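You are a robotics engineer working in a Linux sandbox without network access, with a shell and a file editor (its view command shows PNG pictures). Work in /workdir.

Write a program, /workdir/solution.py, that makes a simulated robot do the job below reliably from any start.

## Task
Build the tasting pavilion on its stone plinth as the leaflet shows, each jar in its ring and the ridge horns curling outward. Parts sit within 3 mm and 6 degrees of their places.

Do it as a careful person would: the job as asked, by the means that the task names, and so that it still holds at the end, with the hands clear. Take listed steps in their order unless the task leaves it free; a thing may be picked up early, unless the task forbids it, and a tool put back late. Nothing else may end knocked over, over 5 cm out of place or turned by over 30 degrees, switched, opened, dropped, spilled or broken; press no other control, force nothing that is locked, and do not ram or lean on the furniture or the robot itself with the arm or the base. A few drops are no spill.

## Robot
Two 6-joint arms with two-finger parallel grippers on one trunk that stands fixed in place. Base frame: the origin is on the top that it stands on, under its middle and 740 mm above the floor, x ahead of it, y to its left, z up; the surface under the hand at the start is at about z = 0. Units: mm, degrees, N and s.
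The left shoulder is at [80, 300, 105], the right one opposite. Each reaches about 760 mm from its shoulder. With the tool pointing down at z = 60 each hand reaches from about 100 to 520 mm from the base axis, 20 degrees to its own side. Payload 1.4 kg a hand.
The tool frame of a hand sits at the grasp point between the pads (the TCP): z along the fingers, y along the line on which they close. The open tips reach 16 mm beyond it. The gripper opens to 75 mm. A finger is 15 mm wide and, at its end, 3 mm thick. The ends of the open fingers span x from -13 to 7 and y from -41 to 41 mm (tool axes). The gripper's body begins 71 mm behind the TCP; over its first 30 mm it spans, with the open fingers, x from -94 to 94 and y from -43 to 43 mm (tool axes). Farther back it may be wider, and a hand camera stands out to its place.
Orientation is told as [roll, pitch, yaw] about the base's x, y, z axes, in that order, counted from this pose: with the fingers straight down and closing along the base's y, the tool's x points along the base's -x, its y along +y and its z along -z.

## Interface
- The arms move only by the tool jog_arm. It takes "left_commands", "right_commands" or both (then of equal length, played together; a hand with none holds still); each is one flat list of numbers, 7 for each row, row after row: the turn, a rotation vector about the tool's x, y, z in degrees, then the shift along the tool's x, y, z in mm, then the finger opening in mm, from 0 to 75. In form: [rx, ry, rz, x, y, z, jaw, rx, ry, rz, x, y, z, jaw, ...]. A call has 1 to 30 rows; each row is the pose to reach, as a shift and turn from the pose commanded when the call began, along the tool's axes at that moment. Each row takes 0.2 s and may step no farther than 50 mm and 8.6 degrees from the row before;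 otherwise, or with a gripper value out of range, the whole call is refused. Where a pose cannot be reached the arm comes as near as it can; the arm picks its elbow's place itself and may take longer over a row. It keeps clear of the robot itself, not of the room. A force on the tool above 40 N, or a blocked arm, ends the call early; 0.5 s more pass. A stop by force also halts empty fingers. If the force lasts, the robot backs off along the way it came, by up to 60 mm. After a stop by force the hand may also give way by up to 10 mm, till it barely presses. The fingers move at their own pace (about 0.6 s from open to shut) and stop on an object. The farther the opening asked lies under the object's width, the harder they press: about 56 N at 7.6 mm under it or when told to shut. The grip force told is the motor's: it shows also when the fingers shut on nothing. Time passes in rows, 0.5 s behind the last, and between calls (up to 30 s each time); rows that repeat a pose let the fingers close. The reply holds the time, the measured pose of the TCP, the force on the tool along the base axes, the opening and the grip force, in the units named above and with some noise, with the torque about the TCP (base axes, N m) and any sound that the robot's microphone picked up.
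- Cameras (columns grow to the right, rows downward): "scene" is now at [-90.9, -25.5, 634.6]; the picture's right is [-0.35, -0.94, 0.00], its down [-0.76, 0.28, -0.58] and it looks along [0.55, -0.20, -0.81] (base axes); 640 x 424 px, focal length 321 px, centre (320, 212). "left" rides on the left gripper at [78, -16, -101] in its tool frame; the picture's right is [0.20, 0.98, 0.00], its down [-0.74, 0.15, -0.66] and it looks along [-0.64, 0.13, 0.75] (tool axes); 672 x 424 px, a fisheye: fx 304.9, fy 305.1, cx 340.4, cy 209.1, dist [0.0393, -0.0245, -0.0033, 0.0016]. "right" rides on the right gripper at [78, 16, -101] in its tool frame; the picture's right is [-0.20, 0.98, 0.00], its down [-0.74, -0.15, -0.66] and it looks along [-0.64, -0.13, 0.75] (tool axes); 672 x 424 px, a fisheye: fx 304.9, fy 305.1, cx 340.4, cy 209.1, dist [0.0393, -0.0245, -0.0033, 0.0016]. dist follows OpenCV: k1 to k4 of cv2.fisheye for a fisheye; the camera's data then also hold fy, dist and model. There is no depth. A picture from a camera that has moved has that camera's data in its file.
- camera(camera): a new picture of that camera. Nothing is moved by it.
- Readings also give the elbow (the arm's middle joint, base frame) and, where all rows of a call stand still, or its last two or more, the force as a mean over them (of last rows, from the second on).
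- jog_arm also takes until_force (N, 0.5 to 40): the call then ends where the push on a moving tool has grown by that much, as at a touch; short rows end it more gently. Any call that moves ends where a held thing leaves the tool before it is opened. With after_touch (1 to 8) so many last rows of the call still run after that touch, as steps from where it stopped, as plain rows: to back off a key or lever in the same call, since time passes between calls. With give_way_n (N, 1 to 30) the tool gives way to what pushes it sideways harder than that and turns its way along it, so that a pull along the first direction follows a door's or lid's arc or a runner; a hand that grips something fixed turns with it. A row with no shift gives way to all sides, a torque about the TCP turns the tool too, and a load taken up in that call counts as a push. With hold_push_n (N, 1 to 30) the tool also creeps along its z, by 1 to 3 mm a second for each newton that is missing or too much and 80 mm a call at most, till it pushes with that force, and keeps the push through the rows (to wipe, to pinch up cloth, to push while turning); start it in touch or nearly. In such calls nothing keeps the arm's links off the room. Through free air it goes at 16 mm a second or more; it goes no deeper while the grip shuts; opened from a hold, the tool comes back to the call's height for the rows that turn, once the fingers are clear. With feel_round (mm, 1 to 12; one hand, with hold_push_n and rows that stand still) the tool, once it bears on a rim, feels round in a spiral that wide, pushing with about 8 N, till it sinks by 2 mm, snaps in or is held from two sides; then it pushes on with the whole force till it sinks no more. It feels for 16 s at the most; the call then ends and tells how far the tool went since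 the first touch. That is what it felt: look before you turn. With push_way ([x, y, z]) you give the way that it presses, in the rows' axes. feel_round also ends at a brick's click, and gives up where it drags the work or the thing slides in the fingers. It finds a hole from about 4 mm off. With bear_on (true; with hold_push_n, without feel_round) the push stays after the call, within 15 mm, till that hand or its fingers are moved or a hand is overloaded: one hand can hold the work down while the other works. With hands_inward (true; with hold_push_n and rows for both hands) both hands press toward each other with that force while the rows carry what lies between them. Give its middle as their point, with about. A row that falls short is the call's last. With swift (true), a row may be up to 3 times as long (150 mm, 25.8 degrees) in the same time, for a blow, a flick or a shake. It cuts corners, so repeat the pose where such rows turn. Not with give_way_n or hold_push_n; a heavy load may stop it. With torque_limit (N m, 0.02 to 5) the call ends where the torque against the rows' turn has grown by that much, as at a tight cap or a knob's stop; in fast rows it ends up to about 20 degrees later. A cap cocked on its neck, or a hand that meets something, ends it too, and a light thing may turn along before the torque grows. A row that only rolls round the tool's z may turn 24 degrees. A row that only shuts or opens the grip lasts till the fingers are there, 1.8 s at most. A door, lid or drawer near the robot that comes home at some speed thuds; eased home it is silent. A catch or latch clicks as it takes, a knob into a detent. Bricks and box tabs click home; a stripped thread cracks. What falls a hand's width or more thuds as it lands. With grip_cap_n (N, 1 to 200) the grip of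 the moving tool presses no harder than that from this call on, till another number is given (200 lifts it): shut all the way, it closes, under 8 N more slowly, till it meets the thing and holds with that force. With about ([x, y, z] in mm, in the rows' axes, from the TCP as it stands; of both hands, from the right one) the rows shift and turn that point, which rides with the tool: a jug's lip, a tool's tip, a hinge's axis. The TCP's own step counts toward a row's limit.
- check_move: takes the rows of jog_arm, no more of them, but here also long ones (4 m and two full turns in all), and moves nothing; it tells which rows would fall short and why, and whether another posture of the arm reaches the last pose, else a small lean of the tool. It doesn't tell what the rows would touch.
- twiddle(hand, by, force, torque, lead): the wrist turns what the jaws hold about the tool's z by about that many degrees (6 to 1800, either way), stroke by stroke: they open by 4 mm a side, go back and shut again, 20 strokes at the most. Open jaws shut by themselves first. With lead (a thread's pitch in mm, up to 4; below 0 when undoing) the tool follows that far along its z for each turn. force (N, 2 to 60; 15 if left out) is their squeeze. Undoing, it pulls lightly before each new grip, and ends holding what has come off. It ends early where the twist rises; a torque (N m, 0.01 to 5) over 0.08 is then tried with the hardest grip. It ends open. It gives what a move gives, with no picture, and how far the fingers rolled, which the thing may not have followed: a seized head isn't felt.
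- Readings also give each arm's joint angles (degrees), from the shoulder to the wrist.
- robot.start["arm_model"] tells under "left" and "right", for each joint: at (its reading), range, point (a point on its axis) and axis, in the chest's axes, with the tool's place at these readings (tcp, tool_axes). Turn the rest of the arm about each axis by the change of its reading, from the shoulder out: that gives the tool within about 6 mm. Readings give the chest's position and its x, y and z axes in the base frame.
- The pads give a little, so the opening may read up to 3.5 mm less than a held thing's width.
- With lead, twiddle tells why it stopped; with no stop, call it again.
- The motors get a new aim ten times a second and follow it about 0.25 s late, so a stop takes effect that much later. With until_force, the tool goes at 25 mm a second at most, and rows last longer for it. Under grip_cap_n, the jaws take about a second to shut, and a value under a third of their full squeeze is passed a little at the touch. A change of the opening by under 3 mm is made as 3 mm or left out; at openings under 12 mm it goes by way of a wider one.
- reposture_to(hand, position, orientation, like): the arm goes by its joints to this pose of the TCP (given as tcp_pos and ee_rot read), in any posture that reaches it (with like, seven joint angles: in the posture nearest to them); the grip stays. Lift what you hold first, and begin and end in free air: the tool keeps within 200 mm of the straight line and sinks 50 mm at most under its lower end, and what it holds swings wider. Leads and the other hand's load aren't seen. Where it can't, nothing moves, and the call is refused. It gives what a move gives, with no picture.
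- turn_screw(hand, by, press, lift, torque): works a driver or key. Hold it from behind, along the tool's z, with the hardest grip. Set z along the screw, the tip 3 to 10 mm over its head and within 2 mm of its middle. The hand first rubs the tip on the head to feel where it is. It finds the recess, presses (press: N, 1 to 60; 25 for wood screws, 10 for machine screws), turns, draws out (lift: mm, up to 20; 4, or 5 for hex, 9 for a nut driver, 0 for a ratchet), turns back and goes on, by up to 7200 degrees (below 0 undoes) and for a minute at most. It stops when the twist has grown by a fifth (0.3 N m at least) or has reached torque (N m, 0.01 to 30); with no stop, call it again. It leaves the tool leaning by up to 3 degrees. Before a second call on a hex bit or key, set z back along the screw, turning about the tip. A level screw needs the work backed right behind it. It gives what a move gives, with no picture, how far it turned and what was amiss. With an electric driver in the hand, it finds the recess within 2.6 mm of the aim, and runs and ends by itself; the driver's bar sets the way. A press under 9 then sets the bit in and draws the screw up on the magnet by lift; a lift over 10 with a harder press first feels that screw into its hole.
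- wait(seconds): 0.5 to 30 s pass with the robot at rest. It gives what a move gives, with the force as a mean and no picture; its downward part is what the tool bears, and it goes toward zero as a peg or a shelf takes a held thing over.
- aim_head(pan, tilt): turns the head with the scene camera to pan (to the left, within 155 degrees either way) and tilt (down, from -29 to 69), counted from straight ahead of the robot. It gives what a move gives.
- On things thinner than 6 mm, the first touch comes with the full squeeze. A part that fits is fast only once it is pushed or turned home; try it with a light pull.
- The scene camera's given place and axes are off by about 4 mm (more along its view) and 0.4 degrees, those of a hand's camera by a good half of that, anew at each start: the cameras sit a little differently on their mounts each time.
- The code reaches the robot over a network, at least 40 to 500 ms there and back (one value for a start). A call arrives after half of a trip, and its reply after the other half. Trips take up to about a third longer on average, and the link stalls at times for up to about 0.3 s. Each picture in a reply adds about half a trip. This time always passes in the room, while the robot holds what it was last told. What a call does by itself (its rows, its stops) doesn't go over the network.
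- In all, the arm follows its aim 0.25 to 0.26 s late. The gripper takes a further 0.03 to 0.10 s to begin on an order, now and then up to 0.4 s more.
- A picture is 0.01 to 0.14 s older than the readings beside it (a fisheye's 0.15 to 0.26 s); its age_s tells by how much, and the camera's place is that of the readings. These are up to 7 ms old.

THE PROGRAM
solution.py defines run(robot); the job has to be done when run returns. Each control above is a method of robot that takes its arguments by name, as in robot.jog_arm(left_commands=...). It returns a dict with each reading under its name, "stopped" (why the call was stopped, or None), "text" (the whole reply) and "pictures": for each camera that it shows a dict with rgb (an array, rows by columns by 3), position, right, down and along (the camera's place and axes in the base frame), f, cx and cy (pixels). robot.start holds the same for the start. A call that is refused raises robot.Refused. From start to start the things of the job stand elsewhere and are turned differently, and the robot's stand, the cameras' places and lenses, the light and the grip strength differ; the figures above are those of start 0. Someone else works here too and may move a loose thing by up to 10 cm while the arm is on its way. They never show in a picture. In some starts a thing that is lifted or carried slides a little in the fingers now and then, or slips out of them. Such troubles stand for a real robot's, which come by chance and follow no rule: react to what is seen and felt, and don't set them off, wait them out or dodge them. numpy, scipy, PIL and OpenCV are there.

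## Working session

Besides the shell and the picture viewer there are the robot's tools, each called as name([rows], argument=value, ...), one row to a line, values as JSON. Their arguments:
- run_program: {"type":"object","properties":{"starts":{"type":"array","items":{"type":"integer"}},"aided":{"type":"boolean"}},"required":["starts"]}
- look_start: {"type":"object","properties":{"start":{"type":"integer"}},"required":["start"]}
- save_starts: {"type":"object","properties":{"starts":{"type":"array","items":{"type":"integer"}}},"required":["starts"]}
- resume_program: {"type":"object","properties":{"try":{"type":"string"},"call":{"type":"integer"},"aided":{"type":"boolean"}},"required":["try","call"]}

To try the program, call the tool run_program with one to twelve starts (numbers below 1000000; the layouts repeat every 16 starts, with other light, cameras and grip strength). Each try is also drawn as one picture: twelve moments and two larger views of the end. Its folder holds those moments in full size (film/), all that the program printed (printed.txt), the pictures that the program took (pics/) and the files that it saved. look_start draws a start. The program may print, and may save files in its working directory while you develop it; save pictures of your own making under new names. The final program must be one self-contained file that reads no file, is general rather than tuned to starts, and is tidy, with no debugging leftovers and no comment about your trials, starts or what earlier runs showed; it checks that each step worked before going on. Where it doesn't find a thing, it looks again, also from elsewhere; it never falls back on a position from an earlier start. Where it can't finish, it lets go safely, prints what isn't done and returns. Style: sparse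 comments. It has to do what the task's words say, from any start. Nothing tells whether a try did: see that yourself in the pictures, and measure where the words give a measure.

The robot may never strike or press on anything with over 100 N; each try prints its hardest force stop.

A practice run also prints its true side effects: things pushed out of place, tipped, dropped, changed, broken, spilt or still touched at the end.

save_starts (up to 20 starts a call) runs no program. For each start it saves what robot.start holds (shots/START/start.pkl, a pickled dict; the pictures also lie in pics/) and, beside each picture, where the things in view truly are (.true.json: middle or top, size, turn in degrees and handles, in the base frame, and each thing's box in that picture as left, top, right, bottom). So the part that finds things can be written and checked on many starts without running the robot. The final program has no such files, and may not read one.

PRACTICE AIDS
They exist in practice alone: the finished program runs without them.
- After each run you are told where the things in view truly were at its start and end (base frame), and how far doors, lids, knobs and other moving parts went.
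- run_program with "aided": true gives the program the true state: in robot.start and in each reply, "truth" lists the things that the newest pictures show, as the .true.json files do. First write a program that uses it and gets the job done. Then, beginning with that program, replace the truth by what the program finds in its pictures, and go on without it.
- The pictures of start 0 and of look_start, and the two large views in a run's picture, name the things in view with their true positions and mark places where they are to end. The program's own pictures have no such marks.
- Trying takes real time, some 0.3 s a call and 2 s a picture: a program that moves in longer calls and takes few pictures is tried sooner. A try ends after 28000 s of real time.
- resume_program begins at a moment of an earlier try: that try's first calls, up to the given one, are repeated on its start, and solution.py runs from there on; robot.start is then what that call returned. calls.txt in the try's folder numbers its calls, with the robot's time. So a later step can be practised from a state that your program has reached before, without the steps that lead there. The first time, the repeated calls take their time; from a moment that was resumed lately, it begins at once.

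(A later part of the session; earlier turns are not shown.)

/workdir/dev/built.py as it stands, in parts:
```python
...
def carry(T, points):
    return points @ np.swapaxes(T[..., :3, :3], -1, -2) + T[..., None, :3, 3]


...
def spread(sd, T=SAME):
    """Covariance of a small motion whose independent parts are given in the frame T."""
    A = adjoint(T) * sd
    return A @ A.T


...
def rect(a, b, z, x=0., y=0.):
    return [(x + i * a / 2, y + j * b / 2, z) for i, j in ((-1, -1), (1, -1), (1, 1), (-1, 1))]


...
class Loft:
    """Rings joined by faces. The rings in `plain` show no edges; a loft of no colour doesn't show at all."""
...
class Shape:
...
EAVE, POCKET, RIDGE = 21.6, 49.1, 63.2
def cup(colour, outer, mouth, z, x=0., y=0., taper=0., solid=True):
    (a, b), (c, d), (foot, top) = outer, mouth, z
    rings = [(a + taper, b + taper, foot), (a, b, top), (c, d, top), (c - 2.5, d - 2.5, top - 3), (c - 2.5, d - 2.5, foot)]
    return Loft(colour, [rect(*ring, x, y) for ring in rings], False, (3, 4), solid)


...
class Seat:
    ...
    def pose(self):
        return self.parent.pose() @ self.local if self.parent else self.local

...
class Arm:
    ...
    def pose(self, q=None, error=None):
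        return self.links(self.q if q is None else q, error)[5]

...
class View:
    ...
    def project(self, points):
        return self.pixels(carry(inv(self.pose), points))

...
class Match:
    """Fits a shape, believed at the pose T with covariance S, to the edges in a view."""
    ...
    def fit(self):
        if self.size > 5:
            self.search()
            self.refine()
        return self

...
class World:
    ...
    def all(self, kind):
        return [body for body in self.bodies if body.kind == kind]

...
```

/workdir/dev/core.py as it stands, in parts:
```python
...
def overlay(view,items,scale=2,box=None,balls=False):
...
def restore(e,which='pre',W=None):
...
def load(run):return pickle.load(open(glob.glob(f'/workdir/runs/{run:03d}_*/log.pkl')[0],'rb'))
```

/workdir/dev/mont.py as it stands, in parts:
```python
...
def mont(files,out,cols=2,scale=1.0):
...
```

```bash
cd /workdir; cat src/e_world.py src/f_plan.py
```

```text
# ---------------------------------------------------------------- what is where

ON_TABLE = np.array([1, 1, .05, .03, .03, 1])
IN_SEAT = np.array([.6, .6, .2, .6, .6, 2.5])
PERIODS = {'plinth': (0, 360), 'rack': (0, 360), 'leaflet': (-45, 45), 'red jar': (0, 1), 'green jar': (0, 1),
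           'long beam': (0, 180), 'short beam': (0, 180), 'wide roof': (0, 180), 'steep roof': (0, 180)}


class World:
    def __init__(self, robot):
        self.robot, self.filter = robot, Filter()
        self.arms = [Arm(name, self.filter) for name in ('right', 'left')]
        self.head = Head(self.filter)
        kinds = ['plinth', 'rack', 'leaflet', 'wide roof', 'steep roof', 'red jar', 'green jar', 'sign']
        kinds += ['long beam', 'short beam', 'horn'] * 2 + ['post'] * 4
        self.bodies = [Body(kind, self.filter) for kind in kinds]
        self.plinth, self.rack, self.leaflet = self.bodies[:3]
        for kind, seats in ('post', POST_SEATS), ('horn', HORN_SEATS), ('sign', [SIGN_SEAT]):
            for body, seat in zip(self.all(kind), seats):
                body.put(self.rack, seat, IN_SEAT)
        self.table = np.ones(GRID.shape[:2], bool)
        self.read(robot.start)

    def all(self, kind):
        return [body for body in self.bodies if body.kind == kind]

    def other(self, arm):
        return self.arms[arm is self.arms[0]]

    def read(self, reply):
        self.reply = reply
        for arm in self.arms:
            T = shift(*reply[arm.name + '_tcp_pos'])
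            T[:3, :3] = Rotation.from_euler('xyz', reply[arm.name + '_ee_rot'], degrees=True).as_matrix()
            arm.moved(arm.angles(T @ DOWN)[0])
            arm.jaw = reply[arm.name + '_grip_width']

    def shapes(self, *without):
        return [(body.shape, body.pose()) for body in self.bodies if body.known() and body not in without]

    def wall(self):
        """Nothing is known of the room behind the farthest thing, so the arms stay short of it."""
        return max([600.] + [carry(T, shape.corners)[:, 0].max() + (0 if shape is self.leaflet.shape else 80)
                             for shape, T in self.shapes(*(arm.held for arm in self.arms))])

    def on_table(self, points):
        cells = ((points[..., :2] - GRID[0, 0]) / CELL).astype(int).clip(0, np.array(GRID.shape[:2]) - 1)
        return self.table[cells[..., 0], cells[..., 1]]

    def map_table(self, views):
        """The table is what looks like it all around the robot, and whatever that encloses."""
        bare = cv2.erode(np.uint8(Evidence(views, self.shapes()).plane('table', 0) > .3), np.ones((5, 5)))
        _, labels, stats, _ = cv2.connectedComponentsWithStats(bare)
        cells = np.argwhere(labels == 1 + stats[1:, cv2.CC_STAT_AREA].argmax())
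        self.table = cv2.fillConvexPoly(bare * 0, cv2.convexHull(cells[:, ::-1].astype(np.int32)), 1) > 0

    def gap(self, points, within, without=()):
        """Distance of each point from the nearest thing."""
        out = np.array(np.broadcast_to(within, len(points)), float)
        for shape, T in self.shapes(*without):
            near = np.flatnonzero(abs(points - carry(T, shape.middle[None])).max(1) < shape.radius + out)
            if len(near):
                out[near] = shape.distance(carry(inv(T), points[near]), out[near])
        return out

    def picture(self, source, picture=None):
        picture = picture or self.robot.camera(camera=source.name)['pictures'][source.name]
        T = shift(*picture['position'])
        T[:3, :3] = Rotation.from_matrix(np.transpose([picture[k] for k in ('right', 'down', 'along')])).as_matrix()
        if source is not self.head:
            source.moved(source.angles(T @ inv(MOUNTS[source.name]))[0])
        else:
            if norm(amount(inv(source.given) @ T)[3:]) > 2:
                self.filter.forget(source.slot, np.diag(source.DOUBT ** 2), .9)
            source.given = T
        return View(picture, source, self.arms)

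    def belief(self, view, T, jacobian, shape):
        """How a shape's pose in the view hangs on the filter's errors, and its covariance."""
        A = adjoint(inv(T)) @ (jacobian - view.source.jacobian(view.source.eye))
        noise = spread(np.repeat([.12, .05 + 6 / shape.radius], 3), shift(*shape.middle))
        return A, A @ self.filter.P @ A.T + noise

    def match(self, view, body, extra=0.):
        A, S = self.belief(view, body.pose(), body.jacobian(), body.shape)
        return Match(view, body.shape, body.pose(), S + extra, view.blockers + self.shapes(body)).fit(), A

    def learn(self, view, match, A):
        self.filter.update(A, match.S, match.move, match.information)
        view.locate()

    def measure(self, view, body):
        """Fits the body; where it isn't as believed, tries it as nudged."""
        match, A = self.match(view, body)
        if match.size > 12 and body is not self.plinth and not (match.good() and match.surprise() < 4):
            again, _ = self.match(view, body, body.nudge())
            if again.good() and again.support > match.support - .02 and again.surprise() < 4:
                self.filter.P[body.slot, body.slot] += body.nudge()
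                match = again
        if match.good() and match.surprise() < 6:
            self.learn(view, match, A)
            match.used = True
        return match

    def look(self, source, first=(), picture=None):
        view = self.picture(source, picture)
        known = [body for body in self.bodies if body.known() and body is not self.leaflet]
        known.sort(key=lambda body: (body not in first, body is not self.plinth, -body.shape.radius))
        view.matches = {body: self.measure(view, body) for body in known if body in first or not view.fisheye
                        or norm(place_of(body.pose()) - place_of(view.pose)) < 520}
        return view

    def fit_fingers(self, view):
        arm = view.source
        for side, shape in FINGERS.items():
            T = arm.pose() @ shift(y=side * arm.jaw / 2)
            A, S = self.belief(view, T, arm.jacobian(), shape)
            match = Match(view, shape, T, S, [(PALM, arm.pose() @ shift(z=4))]).fit()
            if match.support > .55 and match.surprise() < 5:
                self.learn(view, match, A)

    def find(self, body, views, near=None, within=160.):
        """Looks for a thing that lies on the table, and takes the best fit if it is a good one."""
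        body.parent = body.local = None
        evidence = Evidence(views, self.shapes())
        reach = np.min([norm(GRID - (60, y), axis=2) for y in (-300, 300)], 0)
        allowed = (reach < 820) & (reach > 70) & (GRID[..., 0] > 20) & (norm(GRID, axis=2) > 70)
        if near is not None:
            allowed &= norm(GRID - near[:2], axis=2) < within
        pieces = [(body.shape, SAME)] + [(b.shape, b.local) for b in self.bodies if b.parent is body]
        found = []
        for rest, period in rests(body.kind):
            marks = leaflet_pattern() if body is self.leaflet else pattern([(s, rest @ T) for s, T in pieces])
            found += [(score, T @ rest) for score, T in evidence.candidates(marks, period, allowed)]
        if body is self.leaflet:
            if found[0][0] > .45:
                body.put(None, found[0][1], ON_TABLE)
            return body.known()
        best = 0, None
        for score, T in sorted(found, key=lambda c: -c[0])[:5]:
            if score > .2 and self.gap(carry(T, body.shape.cloud), 5., [body]).min() > -4:
                body.put(None, T, ON_TABLE * [5, 5, 1, 1, 1, 4])
                matches = [self.match(view, body)[0] for view in views]
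                merit = score + max((m.support + m.colour for m in matches if m.good()), default=-9)
                if merit > best[0]:
                    best = merit, T
                body.local = None
        if best[1] is None:
            return False
        body.put(None, best[1], ON_TABLE * [5, 5, 1, 1, 1, 4])
        for view in views:
            self.measure(view, body)
        return True


def rests(kind):
    return [(SAME, PERIODS[kind])]


# ---------------------------------------------------------------- planning

MARGIN = 16.
HOVER = 4.


def between(a, b, step):
    count = max(1, int(np.ceil(abs(b - a).max() / step)))
    return a + (b - a) * np.arange(1, count + 1)[:, None] / count


class Hold:
    """One way for an arm to have a part at a seat; `grip` is the tool's pose in the seat's frame."""

    def __init__(self, arm, number, grip, fold, seat, lean, cost):
        self.arm, self.number, self.grip, self.fold = arm, number, grip, fold
        self.seat, self.lean, self.cost = seat, lean, cost
        self.exit, self.checked = None, None

    def tool(self, heights=0.):
        return self.seat.way(self.lean, heights) @ self.fold @ self.grip.pose


class Planner:
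    def __init__(self, world):
        self.world = world

    def clearance(self, arm, q, opening, without=(), load=None, within=MARGIN + 8, fingers=True):
        """Least distance from everything at each row of joint angles; load is (shape, pose in the tool)."""
        world, q = self.world, np.atleast_2d(q)
        column, upper, *groups = arm.spheres(q, opening)
        if not fingers:
            groups[-1] = groups[-1][0][:, -len(arm.hand):], groups[-1][1][-len(arm.hand):]
        if load:
            groups.append((carry(arm.pose(q) @ load[1], load[0].cloud), np.zeros(len(load[0].cloud))))
        centres = np.concatenate([c for c, _ in groups + [upper]], 1)
        radii = np.concatenate([r for _, r in groups + [upper]])
        out = np.minimum(centres[..., 2], world.wall() - centres[..., 0]) - radii
        gaps = world.gap(centres.reshape(-1, 3), np.tile(radii + within, len(q)), (*without, arm.held))
        out = np.minimum(out, gaps.reshape(out.shape) - radii).min(1)
        few = np.flatnonzero((radii > 14) | (np.arange(len(radii)) % 5 == 0))
        centres, radii = centres[:, few], radii[few]
        others = [(MAST[:, :3], MAST[:, 3])] + world.other(arm).spheres()
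        points, sizes = (np.concatenate(part) for part in zip(*others))
        some = (sizes > 14) | (np.arange(len(sizes)) % 12 == 0)
        apart = cdist(centres.reshape(-1, 3), points[some]) - sizes[some]
        out = np.minimum(out, (apart.min(1).reshape(len(q), -1) - radii).min(1) - 12)
        hand = slice(np.searchsorted(few, len(groups[0][1])), np.searchsorted(few, sum(len(r) for _, r in groups)))
        for points, sizes in column, upper:
            apart = norm(centres[:, hand, None] - points[:, None], axis=3) - sizes - radii[hand, None]
            out = np.minimum(out, apart.min((1, 2)) - 4)
        return np.minimum(out, within)

    def path(self, arm, goal, opening, margin=MARGIN):
        """Joint angles that lead to the goal; the margin shrinks near ends that lie close to something."""
        body = arm.held
        load = body and (body.shape, body.local)
        ends = np.array([arm.q, goal])
        tips, tight = place_of(arm.pose(ends)), self.clearance(arm, ends, opening, load=load)
        upright = np.cos(np.radians(TIPPING.get(body.kind, 180))) if body else -1
        if body:
            upright = min(upright, (arm.pose(ends) @ body.local)[:, 2, 2].min() - .05)

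        def free(q):
            for part in (q[::4], q) if len(q) > 8 else (q,):
                T = arm.pose(part)
                away = cdist(place_of(T), tips)
                need = np.minimum((np.minimum(tight - .5, tight * .7) + .15 * away).min(1), margin)
                if body and (T @ body.local)[:, 2, 2].min() < upright:
                    return False
                if (self.clearance(arm, part, opening, load=load, within=margin + 1) < need).any():
                    return False
            return True

        def joined(a, b):
            return free(between(a, b, 1.3))

        if joined(*ends):
            return list(ends)
        trees = [[[end]] for end in ends]
        for tree in trees:
            T = arm.pose(tree[0][0])
            for back, up, tilt in (0, 40, 0), (0, 110, 15), (45, 15, 0), (30, 70, 20):
                wrist = place_of(T @ shift(-44, 0, -166)) - (60, 300 * arm.side, 0)
                raised = motion([0, 0, up, *(tilt * unit(np.array([wrist[1], -wrist[0], 0])))])
                q, room = arm.solve(shift(*place_of(T)) @ raised @ shift(*-place_of(T)) @ T @ shift(z=-back))
                if room > 1 and joined(tree[0][0], q):
                    tree.append(tree[0] + [q])
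        for a, b in itertools.product(*trees):
            if joined(a[-1], b[-1]):
                return self.shorten(a + b[::-1], joined)
        for attempt in range(500):
            q = ends[0] + (ends[1] - ends[0]) * RANDOM.random() + RANDOM.normal((0, -12, -6, 0, 0, 0), 20)
            q = q.clip(*(arm.limits + (6, -6)).T).clip((-999, -45, 35, -99, 35, -999), (999, 99, 999, 99, 145, 999))
            if not free(q[None]):
                continue
            links = []
            for tree in trees:
                for branch in sorted(tree, key=lambda b: norm(b[-1] - q))[:2]:
                    if joined(branch[-1], q):
                        tree.append(branch + [q])
                        links.append(tree[-1])
                        break
            if len(links) == 2:
                return self.shorten(links[0] + links[1][-2::-1], joined)
        raise Trouble('no free path')

    @staticmethod
    def shorten(path, joined):
        out, i = [path[0]], 0
        while i < len(path) - 1:
            i = next(j for j in range(len(path) - 1, i, -1) if j == i + 1 or joined(path[i], path[j]))
            out.append(path[i])
        return out

    def holds(self, body, seats):
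        """All holds that the joints can reach, cheapest first. `check` tells whether there is room."""
        grips, count = GRIPS[body.kind], FOLDS.get(body.kind, 2)
        folds = turn(Z, np.arange(count) * 360 / count)
        ways = [(seat, lean) for seat in seats for lean in seat.leans]
        poses = np.array([seat.way(lean, [0, seat.depth + HOVER]) for seat, lean in ways])
        tools = poses[:, None, None] @ folds[:, None, None] @ np.array([g.pose for g in grips])[:, None]
        out = []
        for arm in self.world.arms:
            q, room = arm.angles(tools, arm.error[arm.JOINTS])
            room = room.min(-1)
            awkward = (abs(q[..., 0, 4] - 90) + abs(q[..., 0, 5]) / 3) / 60
            for i, k, j in zip(*np.nonzero(room > 1.5)):
                seat, lean = ways[i]
                cost = grips[j].cost + 12 / room[i, k, j] + lean / 3 + awkward[i, k, j]
                out.append(Hold(arm, j, grips[j], folds[k], seat, lean, cost))
        return sorted(out, key=lambda hold: hold.cost)

    def check(self, body, hold):
        """Whether the hand has room at the seat and a way to come and go. Tight places cost extra."""
        if hold.checked is None:
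            saved = body.parent, body.local
            body.parent, body.local = None, hold.seat.pose()
            try:
                hold.checked = self.has_room(body, hold)
            finally:
                body.parent, body.local = saved
        return hold.checked

    def has_room(self, body, hold):
        arm, opening = hold.arm, hold.grip.opening
        tools = hold.tool(np.linspace(0, hold.seat.depth + HOVER, 3))
        q, room = arm.solve(tools)
        if room.min() < 1 or self.clearance(arm, q, opening, [body], within=3.).min() < 1:
            return False
        slack = self.clearance(arm, q[0], opening, [body], within=12., fingers=False)[0]
        up = tools[0, 2, :3]
        best = 0
        for way in -np.eye(3)[2], unit(up - np.eye(3)[2]), up, unit(up * up[2] - np.eye(3)[2]):
            lengths = np.arange(6, 55, 6)
            q, room = arm.solve(tools[0] @ shift(*np.outer(way, lengths)))
            gaps = self.clearance(arm, q, opening, [body] if hold.seat.drop else (), within=MARGIN)
            usable = np.cumprod((room > 1) & (gaps > 1.2)) * (np.minimum(gaps, 8) + lengths / 20) * (lengths > 15)
            if usable.max() > best + .3:
                best, hold.exit = usable.max(), way * lengths[usable.argmax()]
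            if best > 10:
                break
        hold.cost += 8 / max(slack, .5) + max(0, 9 - best) / 2
        return best > 5

    def usable(self, body, holds, count=3):
        """The cheapest hold with room, or None."""
        good = list(itertools.islice((hold for hold in holds[:40] if self.check(body, hold)), count))
        return min(good, key=lambda hold: hold.cost, default=None)

    @staticmethod
    def grouped(holds, key):
        out = {}
        for hold in holds:
            out.setdefault(key(hold), []).append(hold)
        return out

    def route(self, body, here, goals, avoid=()):
        """The cheapest list of legs (take, give) to one of the goals, straight or by way of a stop."""
        def way(hold):
            return hold.arm, hold.number

        takes, gives = (self.grouped(self.holds(body, seats), way) for seats in ([here], goals))
        takes = {key: holds for key, holds in takes.items() if key not in avoid}
        best = np.inf, None
        for key in sorted(takes.keys() & gives.keys(), key=lambda key: takes[key][0].cost + gives[key][0].cost):
            if takes[key][0].cost + gives[key][0].cost + 2 > best[0]:
                break
            take = self.usable(body, takes[key])
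            give = take and self.usable(body, gives[key])
            if give and take.cost + give.cost < best[0]:
                best = take.cost + give.cost, [(take, give)]
        if best[0] < 17:
            return best[1]
        takes, gives = ({key: hold for key, holds in side.items() if (hold := self.usable(body, holds, 1))}
                        for side in (takes, gives))
        options = []
        for holds in self.grouped(self.holds(body, self.stops(body)), lambda hold: hold.seat).values():
            into, onward = (sorted((h for h in holds if way(h) in side), key=lambda h: h.cost + side[way(h)].cost)
                            for side in (takes, gives))
            if into and onward:
                cost = into[0].cost + takes[way(into[0])].cost + onward[0].cost + gives[way(onward[0])].cost
                options.append((cost, into, onward))
        for cost, into, onward in sorted(options, key=lambda option: option[0])[:40]:
            down = self.usable(body, into[:5], 1)
            up = down and self.usable(body, onward[:5], 1)
            if up:
                legs = [(takes[way(down)], down), (up, gives[way(up)])]
                best = min(best, (sum(a.cost + b.cost for a, b in legs) + 3, legs), key=lambda option: option[0])
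            if cost + 8 > best[0]:
                break
        if best[1] is None:
            raise Trouble(f'no way to bring the {body.kind} to its place')
        return best[1]

    def stops(self, body):
        """Places where a part can wait for another grip."""
        world = self.world
        seats = {'post': (POST_SEATS, 20, 2), 'horn': (HORN_SEATS, 10, 2), 'sign': ([SIGN_SEAT], 8, 1)}
        if body.kind in seats:
            places, depth, turns = seats[body.kind]
            taken = [place_of(b.local) for b in world.bodies if b.parent is world.rack and b is not body]
            return [Seat(world.rack, T @ turn(Z, 180 * k), depth) for T in places for k in range(turns)
                    if all(norm(place_of(T) - p) > 10 for p in taken)]
        yaws = [0] if body.kind in FOLDS else range(0, 180, 15)
        poses = np.array([shift(x, y) @ turn(Z, yaw)
                          for x in range(140, 600, 40) for y in range(-600, 240, 40) for yaw in yaws])
        outline = carry(poses, body.shape.cloud[body.shape.cloud[:, 2] < 25][::3])
        gaps = world.gap(outline.reshape(-1, 3), 22., [body]).reshape(len(poses), -1).min(1)
        bases = cdist(outline.reshape(-1, 3), [(60, y, 0) for y in (-380, -300, -220, 220, 300)] + [(0, 0, 0)])
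        ok = (gaps > 20) & (bases.reshape(len(poses), -1).min(1) > 75) & world.on_table(outline).all(1)
        return [Seat(None, T, 12) for T in RANDOM.permutation(poses[ok])[:500]]

    def vantages(self, arm, point, distances, headings=range(-180, 180, 15), tilts=range(0, 100, 12)):
        """Joint angles, with the eye's pose, from which the hand's camera sees a point clear of the fingers."""
        sight = unit(MOUNTS[arm.name][:3, :3] @ (0, -.2, 1))
        T = np.array([shift(*point) @ pointing(h, t) @ shift(*-(place_of(MOUNTS[arm.name]) + d * sight))
                      for d in distances for h in headings for t in tilts])
        q, room = arm.solve(T)
        return q[room > 7], (T @ MOUNTS[arm.name])[room > 7]
```

```bash
cd /workdir; cat src/g_act.py src/h_build.py dev/rec.py dev/x1.py dev/core.py dev/ed.py dev/u6.py
```

```text
# ---------------------------------------------------------------- moving

PARK = np.array([-95., -15, 70, 75, 90, 0])


def goals(world, kind, body=None):
    plinth = world.plinth
    top = SLAB + SHOULDER
    if kind in ('red jar', 'green jar'):
        return [Seat(plinth, shift(HALL, 27 if kind == 'red jar' else -27, SLAB), 7)]
    if kind == 'post':
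        return [Seat(plinth, shift(x, y, SLAB), 22) for x, y in SOCKETS]
    if kind == 'long beam':
        return [Seat(plinth, shift(HALL + x, 0, top), 24.5, (0, 2, 4, 6)) for x in (48, -48)]
    if kind == 'short beam':
        return [Seat(plinth, shift(HALL, y, top + 12) @ turn(Z, 90), 12.5) for y in (-70, 70)]
    if kind == 'wide roof':
        return [Seat(plinth, shift(HALL, 0, top + 24 - EAVE), EAVE + 1)]
    if kind == 'steep roof':
        return [Seat(world.all('wide roof')[0], shift(z=POCKET), 13)]
    if kind == 'horn':
        return [Seat(world.all('steep roof')[0], turn(Z, a) @ shift(0, -24, RIDGE), 10) for a in (0, 180)]
    return [Seat(plinth, shift(-82.5, 0, SLAB), 5.5, (10, 12, 14, 16, 18), 4.5)]


def seat_of(body):
    depth = {'post': 20, 'horn': 10, 'sign': 8}[body.kind] if body.parent else 14
    return Seat(body.parent, body.local, depth)


class Hands:
    def __init__(self, world):
        self.world, self.robot, self.plan = world, world.robot, Planner(world)

    def sync(self, arm):
        """Ties the robot's own command to the present pose, from which the rows are counted."""
        arm.aim, T = arm.q, arm.chain(arm.q)[5]
        angles = Rotation.from_matrix((T @ DOWN)[:3, :3]).as_euler('xyz', degrees=True)
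        self.world.read(self.robot.reposture_to(hand=arm.name, position=place_of(T).tolist(),
                                                orientation=angles.tolist()))

    @staticmethod
    def commands(arm, start, rows):
        steps = amount(inv(arm.chain(start)[5]) @ arm.chain(rows)[5])
        rows = np.c_[steps[:, 3:], steps[:, :3], np.full(len(rows), arm.opening)]
        return {arm.name + '_commands': rows.ravel().tolist()}

    def jog(self, arm, rows, **options):
        for k in range(0, len(rows), 24):
            part = np.array(rows[k:k + 24])
            reply = self.robot.jog_arm(**self.commands(arm, arm.aim, part), **options)
            self.world.read(reply)
            arm.aim = part[-1]
            if reply['stopped'] or abs(arm.aim - arm.q).max() > 5:
                print(reply['text'], arm.aim, arm.q)
                self.sync(arm)
                raise Trouble(str(reply['stopped'] or 'the arm fell short'))

    def follow(self, arm, path, step=32.):
        """Runs through joint angles, slower where things are near and with a halt at each corner."""
        rows, load = [], arm.held and (arm.held.shape, arm.held.local)
        for a, b in zip([arm.aim] + path[1:], path[1:]):
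            q = np.vstack([a, between(a, b, .5)])
            T = arm.chain(q)[5]
            moves = amount(inv(T[:-1]) @ T[1:])
            gaps = np.repeat(self.plan.clearance(arm, q[::4], arm.jaw, load=load, within=30.), 4)[:len(moves)]
            pace = np.maximum(norm(moves[:, :3], axis=1), norm(moves[:, 3:], axis=1) * 4.5)
            time = np.r_[0, np.cumsum(pace / np.clip(gaps * 1.1, 7, step) + 1e-6)]
            count = int(np.ceil(time[-1]))
            shares = np.interp(np.arange(1, count + 1) * time[-1] / count, time, np.linspace(0, 1, len(q)))
            rows += list(a + (b - a) * shares[:, None]) + [b]
        self.jog(arm, rows)

    def go(self, arm, q, margin=MARGIN):
        self.follow(arm, self.plan.path(arm, q, max(arm.jaw, arm.opening), margin))

    def park(self, arm):
        q = PARK * (-arm.side, 1, 1, 1, 1, 1)
        if abs(arm.q - q).max() > 3:
            self.go(arm, q)

    def glide(self, arm, *goals, step=5., **options):
        """Moves the tool along straight lines."""
        poses = [arm.pose(arm.aim)]
        for goal in goals:
            move = amount(inv(poses[-1]) @ goal)
            count = max(1, int(np.ceil(max(norm(move[:3]), 3 * norm(move[3:])) / step)))
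            poses += list(poses[-1] @ motion(np.outer(np.arange(1, count + 1) / count, move)))
        q, room = arm.solve(np.array(poses[1:] + poses[-1:]))
        if room.min() < -.5:
            raise Trouble('out of reach')
        self.jog(arm, q, **options)

    def grip(self, arm, opening):
        if opening != arm.opening:
            arm.opening = float(opening)
            self.jog(arm, [arm.aim] * 4)


# ---------------------------------------------------------------- the job

class Builder:
    def __init__(self, robot):
        self.world = World(robot)
        self.hands = Hands(self.world)
        self.plan = self.hands.plan

    def survey(self):
        world, hands, pictures = self.world, self.hands, self.world.robot.start['pictures']
        views = [world.picture(world.head, pictures['scene'])]
        for arm in world.arms:
            world.fit_fingers(world.picture(arm, pictures[arm.name]))
            hands.sync(arm)
            hands.follow(arm, [arm.q, np.r_[arm.q[0], PARK[1:]]])
        views.append(world.picture(world.head))
        for arm in world.arms:
            hands.follow(arm, [arm.q, PARK * (-arm.side, 1, 1, 1, 1, 1)])
        views.append(world.picture(world.head))
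        for body in world.bodies:
            if body.local is None:
                world.find(body, views)
        world.map_table(views)

    def calibrate(self, arm, targets):
        """Looks at the targets from the postures whose errors are least known."""
        world = self.world
        for k, target in enumerate(targets):
            margin = 50. if k < 2 else 30.
            point = carry(target.pose(), target.shape.middle[None])[0]
            q, eyes = self.plan.vantages(arm, point, (300, 340) if k < 1 else (200, 250, 300), tilts=range(0, 70, 12))
            ok = self.plan.clearance(arm, q, 75., within=margin + 1) > margin
            q = q[ok & (abs(q[:, 4] - 90) < 50)]
            if len(q):
                q = RANDOM.permutation(q)[:40]
                doubt = [arm.doubt(angles, target) for angles in q]
                self.hands.go(arm, q[np.argmax(doubt) if k else np.argmin(abs(q[:, 4:] - (90, 0)).sum(1))], margin)
                view = world.look(arm, [target])
                if k < 3:
                    world.fit_fingers(view)
        self.hands.park(arm)



# ---- dev only
import pickle, time, traceback, io
np.set_printoptions(precision=2, suppress=True, linewidth=190)
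LOG = []
class Tap:
    def __init__(s, robot):
        s.r, s.start, s.Refused, s.n, s.truth, s.clock = robot, robot.start, robot.Refused, 0, robot.start.get('truth'), 0
    def __getattr__(s, name):
        def call(**kw):
            r = getattr(s.r, name)(**kw)
            s.n += 1
            s.clock = r.get('clock', s.clock)
            if name == 'camera': s.truth = r.get('truth')
            if r.get('stopped'): print('   STOP', s.n, name, r['stopped'], [l for l in r['text'].split('\n') if not l.startswith(('left_', 'right_', 'chest', 'head', 'clock'))])
            return r
        return call
def state(W):
    return dict(q=[a.q for a in W.arms], jaw=[a.jaw for a in W.arms], err=[a.error.copy() for a in W.arms], head=(W.head.given, W.head.error.copy()),
                bodies=[(b.kind, b.pose() if b.known() else None, getattr(b.parent, 'kind', getattr(b.parent, 'name', None)), b.local) for b in W.bodies])
_picture = World.picture
def picture(W, source, picture=None):
    picture = picture or W.robot.camera(camera=source.name)['pictures'][source.name]
    v = _picture(W, source, picture)
    LOG.append(dict(n=W.robot.n, cam=source.name, pic=dict(picture), truth=W.robot.truth, pre=state(W), tag=TAG[0]))
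    return v
World.picture = picture
TAG = ['']
_look = World.look
def look(W, source, first=(), picture=None):
    t = time.process_time()
    v = _look(W, source, first, picture)
    LOG[-1]['post'] = state(W)
    print(f'  look {len(LOG)-1} n{W.robot.n} {source.name} {time.process_time()-t:.1f}s', ' '.join(f"{b.kind[:4]}{'' if m.used else '!'}({m.size:.0f},{m.support:.2f},{m.colour:.2f},{m.surprise():.1f})" for b, m in v.matches.items() if b in first or (m.size > 20 and not m.used)))
    return v
World.look = look
def dump():
    pickle.dump(LOG, open('log.pkl', 'wb'))

def grab(B, body, hold):
    W, H, arm = B.world, B.hands, hold.arm
    H.grip(arm, hold.grip.opening)
    H.go(arm, arm.solve(hold.tool() @ shift(*hold.exit))[0])
    W.look(arm, [body])
    hold.seat.local = body.local
    H.glide(arm, hold.tool() @ shift(*hold.exit * .4))
    assert W.look(arm, [body]).matches[body].used
    hold.seat.local = body.local
    H.glide(arm, hold.tool())
    W.look(arm, [body])
    print('at', amount(inv(hold.tool()) @ arm.pose()), W.reply[arm.name + '_ft_force'])
    H.grip(arm, 0)
    print('gripped', body.kind, arm.jaw, amount(inv(hold.tool()) @ arm.pose()), W.reply[arm.name + '_ft_force'])
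    assert arm.jaw > 2
    body.put(arm, inv(arm.pose()) @ body.pose(), [.7, .5, .7, .5, 1, .5])
    arm.held = body
    H.glide(arm, hold.tool(hold.seat.depth + 4))
    W.look(arm, [body])

def run(robot):
    B = Builder(Tap(robot)); W, H, P = B.world, B.hands, B.plan
    try:
        B.survey()
        R, L = W.arms
        B.calibrate(R, [W.plinth] * 5 + [W.rack] + [W.all('wide roof')[0], W.all('steep roof')[0]])
        print(R.error)
        B.calibrate(L, [W.rack, W.plinth, W.rack, W.plinth, W.rack, W.plinth])
        print(L.error)
        W.look(W.head)
        for kind in ('wide roof',):
            body = W.all(kind)[0]; TAG[0] = kind
            parent, local = body.parent, body.local
            hold = P.usable(body, [h for h in P.holds(body, [seat_of(body)]) if h.arm is R and h.grip.width > 20])
            grab(B, body, hold)
            for yaw, tip in ((0, 0), (-50, 0)):
                best = None
                for a, tip in itertools.product((0, 180), (0, -15, -30)):
                    G = shift(340, -130, 215) @ turn(X, 22) @ turn(Y, tip) @ turn(Z, a + yaw + 75) @ inv(body.local)
                    q, room = R.solve(G)
                    if room > 2 and P.clearance(R, q, R.jaw, load=(body.shape, body.local))[0] > 15 and (best is None or room > best[0]): best = room, q
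                if best is None: print('no pose', yaw, tip); continue
                H.go(R, best[1]); W.look(R, [body])
                point = place_of(body.pose())
                q, eyes = P.vantages(L, point, (170, 210, 250, 290), range(-180, 0, 15), range(30, 125, 8))
                ok = P.clearance(L, q, 75.) > 20; q, eyes = q[ok], eyes[ok]
                el = unit(point - place_of(eyes)) @ body.pose()[:3, 2]
                print('vantages', len(q), np.sort(el)[-3:])
                for i in np.argsort(-el)[[0, 3, 10]] if len(q) > 10 else np.argsort(-el)[:2]:
                    try:
                        print(W.robot.check_move(**H.commands(L, L.aim, q[i:i + 1]))['text'][:400])
                        H.go(L, q[i]); W.look(L, [body])
                    except Trouble as e: print(e)
                H.park(L)
            H.go(R, R.solve(hold.tool(18))[0]); H.glide(R, hold.tool(0)); print('down', W.reply['right_ft_force'], amount(inv(hold.tool()) @ R.pose()))
            H.grip(R, hold.grip.opening); R.held = None; body.put(None, body.pose(), ON_TABLE)
            H.glide(R, hold.tool() @ shift(*hold.exit)); W.look(R, [body])
        body = W.all('horn')[0]; TAG[0] = 'horn'
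        hold = P.usable(body, [h for h in P.holds(body, [seat_of(body)]) if h.arm is R])
        grab(B, body, hold)
        for yaw in (0, 90, 45):
            for tip in (0, 20, -20):
                G = shift(340, -130, 220) @ turn(Y, tip) @ turn(Z, yaw) @ pointing(0, 40)
                q, room = R.solve(G)
                if room > 2: break
            else: continue
            H.go(R, q); W.look(R, [body])
            point = carry(body.pose(), np.array([[0, 0, 12.]]))[0]
            q, eyes = P.vantages(L, point, (150, 170), range(-180, 180, 15), range(30, 110, 10))
            ok = P.clearance(L, q, 75.) > 15; q, eyes = q[ok], eyes[ok]
            el = abs(unit(point - place_of(eyes)) @ body.pose()[:3, 0])
            for i in (np.argmax(el), np.argmin(el)) if len(q) else ():
                try:
                    H.go(L, q[i]); W.look(L, [body])
                except Trouble as e: print(e)
            H.park(L)
    except Exception:
        traceback.print_exc()
    dump()
import glob,pickle,json,time,sys
src=''.join(open(f).read() for f in sorted(glob.glob('/workdir/src/[a-z]_*.py')))
open('/workdir/dev/built.py','w').write(src)
from built import *
from mont import mont
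np.set_printoptions(precision=2,suppress=True,linewidth=190)
def campose(p):
    T=shift(*p['position']);T[:3,:3]=Rotation.from_matrix(np.array([p['right'],p['down'],p['along']]).T).as_matrix();return T
def readpose(r,h):
    T=shift(*r[h+'_tcp_pos']);T[:3,:3]=Rotation.from_euler('xyz',r[h+'_ee_rot'],degrees=True).as_matrix();return T@DOWN
NAMES={'teak post':'post','jam tasting jar':'red jar','choco tasting jar':'green jar','ridge horn':'horn','tasting sign':'sign','stone plinth':'plinth','parts holder':'rack'}
def truth(s):
    d={}
    for f in glob.glob(f'/workdir/shots/{s}/pics/*.true.json'):
        for t in json.load(open(f))['things']:d[(NAMES.get(t['name'],t['name']),tuple(t['centre']))]=t
    o=[(k,shift(*c[:2],t['foot_top_z'][0])@turn(Z,t['yaw']+90)@shift(y=6*(k=='horn'))) for (k,c),t in sorted(d.items())]
    P=[T for k,T in o if k=='post'];T=P[0].copy();T[:3,3]=np.mean([place_of(p) for p in P],0)
    return o+[('rack',T@shift(-25,0,-10))]
def overlay(view,items,scale=2,box=None,balls=False):
    im=cv2.resize(np.ascontiguousarray(view.rgb[...,::-1]).astype(np.uint8),None,fx=scale,fy=scale,interpolation=cv2.INTER_CUBIC)
    for k,(sh,T) in enumerate(items):
        i=view.visible(sh,T,view.blockers+items[:k]+items[k+1:])[0]
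        for p in view.project(carry(T,sh.edge[i])):
            x,y=np.round((p+.5)*scale-.5).astype(int);im[y:y+1+(scale>3),x:x+1+(scale>3)]=[(0,255,0),(255,0,255),(255,255,0),(0,255,255)][k%4]
    if balls:
        for c,r in zip(*view.balls):
            u=view.project(c[None])[0];d=norm(c-place_of(view.pose))
            if view.shows(u):cv2.circle(im,tuple(int(v) for v in u*scale),int(r/d*view.focal[0]*scale),(0,0,255),1)
    if view.fisheye:im=im[::-1,::-1]
    if box:im=im[box[1]*scale:box[3]*scale,box[0]*scale:box[2]*scale]
    return np.ascontiguousarray(im)
class R_:pass
def restore(e,which='pre',W=None):
    if W is None:
        r=R_();r.start=pickle.load(open('/workdir/shots/0/start.pkl','rb'));W=World(r)
    s=e.get(which,e['pre'])
    for a,q,j,er in zip(W.arms,s['q'],s['jaw'],s['err']):a.q,a.jaw,a.error=q,j,er.copy()
    W.head.given,W.head.error=s['head']
    for b,(k,T,p,l) in zip(W.bodies,s['bodies']):b.parent,b.local=None,T
    src={'scene':W.head,'right':W.arms[0],'left':W.arms[1]}[e['cam']]
    return W,View(e['pic'],src,W.arms)
def show(L,idx,out='../v/a.png',which='post',scale=1.4,cols=2,box=None):
    o=[]
    for i in idx:
        W,v=restore(L[i],which);im=overlay(v,W.shapes(),scale if not box else int(scale),box);cv2.putText(im,str(i),(5,20),0,.7,(0,255,255),2);o.append(im)
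    mont(o,out,cols)
def load(run):return pickle.load(open(glob.glob(f'/workdir/runs/{run:03d}_*/log.pkl')[0],'rb'))
def sub(f,a,b,n=1):
    f='/workdir/'+f;s=open(f).read();assert s.count(a)>=1,(f,a);open(f,'w').write(s.replace(a,b,n))
def cut(f,a,b,new):
    f='/workdir/'+f;s=open(f).read();i=s.index(a);j=s.index(b,i) if b else len(s);open(f,'w').write(s[:i]+new+s[j:])
from core import *
class R:pass
LEAF={0:(651,0,2),1:(655,-25,0),2:(655,60,0),3:(600,-20,0),4:(648,75,-4),5:(666,72,0),6:(617,168,0),7:(663,-30,-2),8:(648,-54,1),9:(600,45,2),10:(660,69,0),11:(485,132,-2),12:(660,60,0),13:(657,-45,0),14:(609,117,0),15:(660,60,0)}
def setup(s):
    r=R();r.start=pickle.load(open(f'../shots/{s}/start.pkl','rb'));W=World(r);used=[]
    for k,T in truth(s):
        b=[b for b in W.all(k) if b not in used][0];used.append(b)
        if not b.parent:b.put(None,T,ON_TABLE)
    if s in(6,11):W.plinth.put(None,shift(307,-200) if s==6 else shift(257,-250),ON_TABLE)
    W.leaflet.put(None,shift(*LEAF[s][:2])@turn(Z,LEAF[s][2]),ON_TABLE)
    W.table[:]=(GRID[...,1]<300)&(GRID[...,1]>-720)&(GRID[...,0]<680)
    for a in W.arms:a.q=PARK*(-a.side,1,1,1,1,1)
    return W
def desc(h):
    g=h.grip.pose;return f'{h.arm.name[0]}#{h.number} c{h.cost:.1f}'+(f' l{h.lean}' if h.lean else '')
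if __name__=='__main__':
  for s in map(int,sys.argv[1:]):
    W=setup(s);P=Planner(W);out=[];t0=time.time()
    for kind in('red jar','green jar','post','long beam','short beam','wide roof','steep roof','horn','sign'):
        todo=W.all(kind);G=goals(W,kind)
        for b,g in zip(todo,G):
            t=time.time()
            try:
                legs=P.route(b,seat_of(b),[g]);out.append(f'{kind}: '+' | '.join(desc(a)+'>'+desc(c) for a,c in legs)+f' ({time.time()-t:.0f}s)'*(time.time()-t>2))
            except Trouble as e:out.append(f'{kind}: FAIL')
            b.put(g.parent,g.local,IN_SEAT)
    print(s,round(time.time()-t0),'; '.join(out),flush=True)
```

View /workdir/start0/pics/000_scene.png

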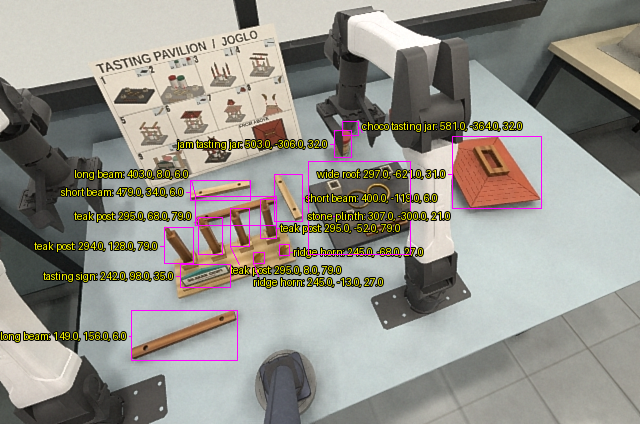

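```bash
cd /workdir/dev; cat mont.py; cat > g1.py <<'E'
from core import *
L=load(10)
o=[]
for i in (24,25,26,28,29,30):
    im=np.ascontiguousarray(L[i]['pic']['rgb'][::-1,::-1,::-1]);im=cv2.resize(im,None,fx=1.3,fy=1.3,interpolation=cv2.INTER_CUBIC);cv2.putText(im,str(i),(5,20),0,.7,(0,255,255),2);o.append(im)
mont(o,'../v/a.png',2)
E
python g1.py
```

```text
import sys,cv2,numpy as np
def mont(files,out,cols=2,scale=1.0):
    ims=[cv2.imread(f) if isinstance(f,str) else f for f in files]
    ims=[cv2.resize(i,None,fx=scale,fy=scale,interpolation=cv2.INTER_CUBIC if scale>1 else cv2.INTER_AREA) for i in ims]
    h=max(i.shape[0] for i in ims);w=max(i.shape[1] for i in ims)
    rows=(len(ims)+cols-1)//cols
    M=np.zeros((rows*h,cols*w,3),np.uint8)
    for k,i in enumerate(ims):
        M[k//cols*h:k//cols*h+i.shape[0],k%cols*w:k%cols*w+i.shape[1]]=i
    cv2.imwrite(out,M)
if __name__=='__main__':
    mont(sys.argv[4:],sys.argv[1],int(sys.argv[2]),float(sys.argv[3]))
```

View /workdir/v/a.png

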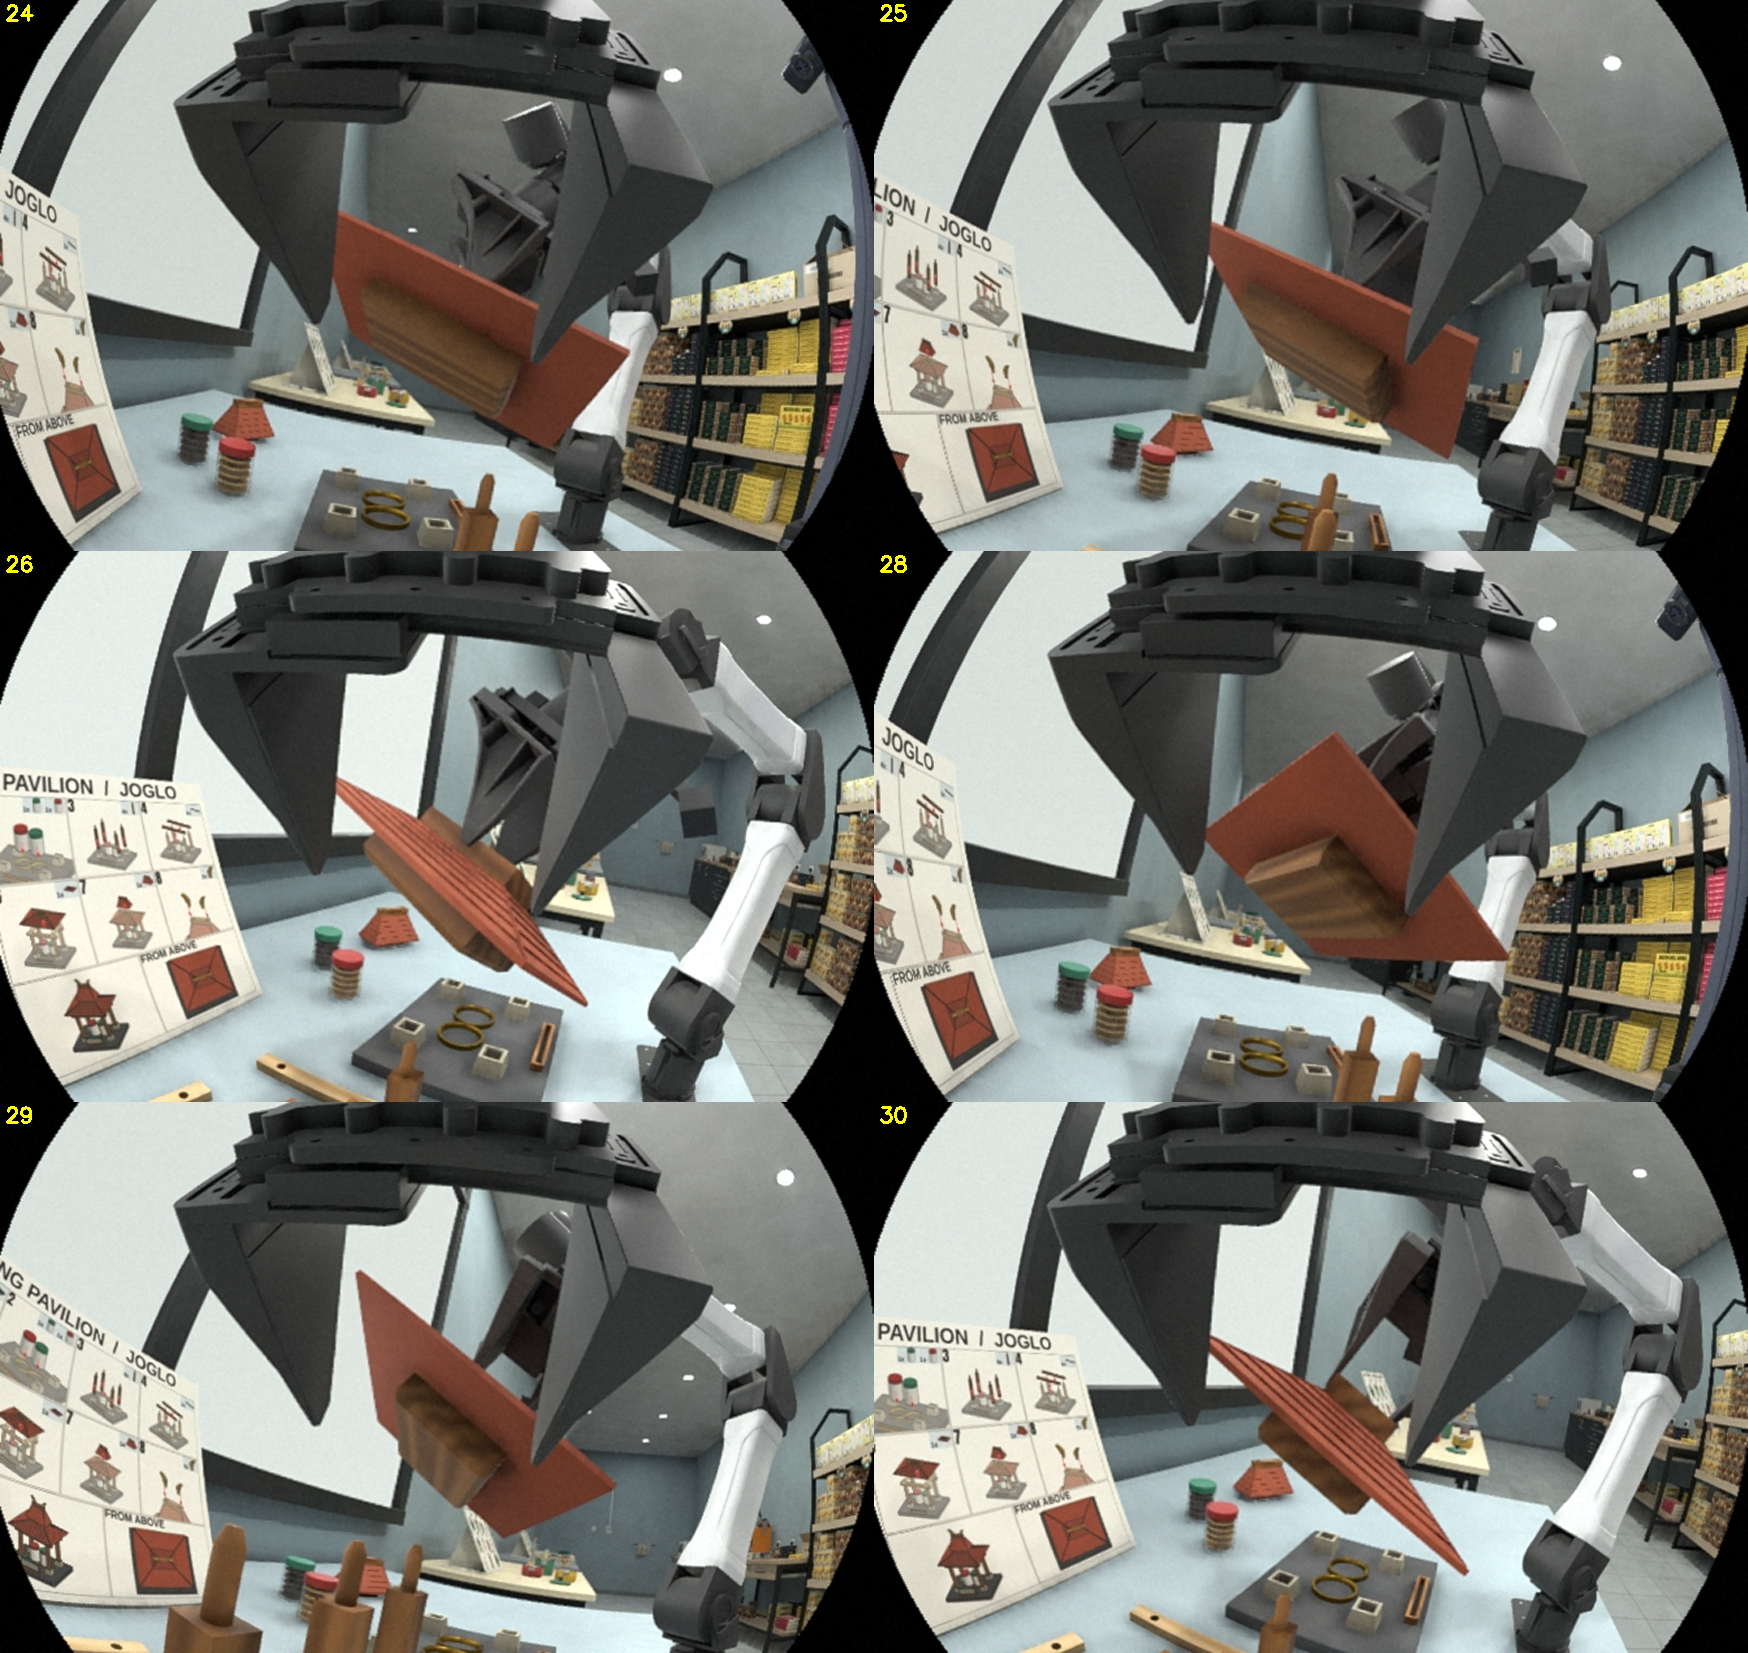

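```bash
cd /workdir/dev; cat > g2.py <<'E'
from core import *
import built
L=load(10)
sh=Shape([Loft('tile', [rect(176, 223.8, EAVE), rect(176, 223.8, 24.8), rect(50.1, 92, 46.5)]),
          Loft('teak',[rect(69,113,0),rect(75,119,6),rect(75,119,EAVE)]),
                  cup('teak', (50.1, 92), (29.8, 63.6), (46.5, 61.2), solid=False)])
o=[]
for i in (24,26,28,29):
    W,v=restore(L[i],'post');b=W.all('wide roof')[0]
    m=Match(v,sh,b.pose(),spread(np.array([2,2,2,1,1,1.])),v.blockers).fit();print(m.move,m.support,m.colour)
    T=m.pose();u=v.project(carry(T,np.array([[0,0,10.]])))[0];u=np.array([672,424])-u
    x,y=u.astype(int);im=overlay(v,[(sh,T)],4,(x-110,y-90,x+110,y+90));o.append(im)
mont(o,'../v/a.png',2)
o=[]
for i in (37,38,40,41,43,44):
    W,v=restore(L[i],'post');b=W.all('horn')[0];T=b.pose()
    u=v.project(carry(T,np.array([[0,-3,16.]])))[0];u=np.array([672,424])-u
    x,y=u.astype(int);im=overlay(v,[(b.shape,T)],7,(x-42,y-48,x+42,y+48));o.append(im)
mont(o,'../v/b.png',3)
E
python g2.py
```

```text
[-1.14  0.24  0.11 -0.09  0.22  0.22] 0.596816545902867 0.9724515
[-0.74 -0.59  0.26 -0.08  0.22  0.38] 0.731908797036764 0.6788071
[1.36 0.46 0.14 0.24 0.23 0.22] 0.6775925746573179 0.949263
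[ 0.16 -0.31 -0.04  0.13  0.02  0.01] 0.7051508739058161 0.9678107
```

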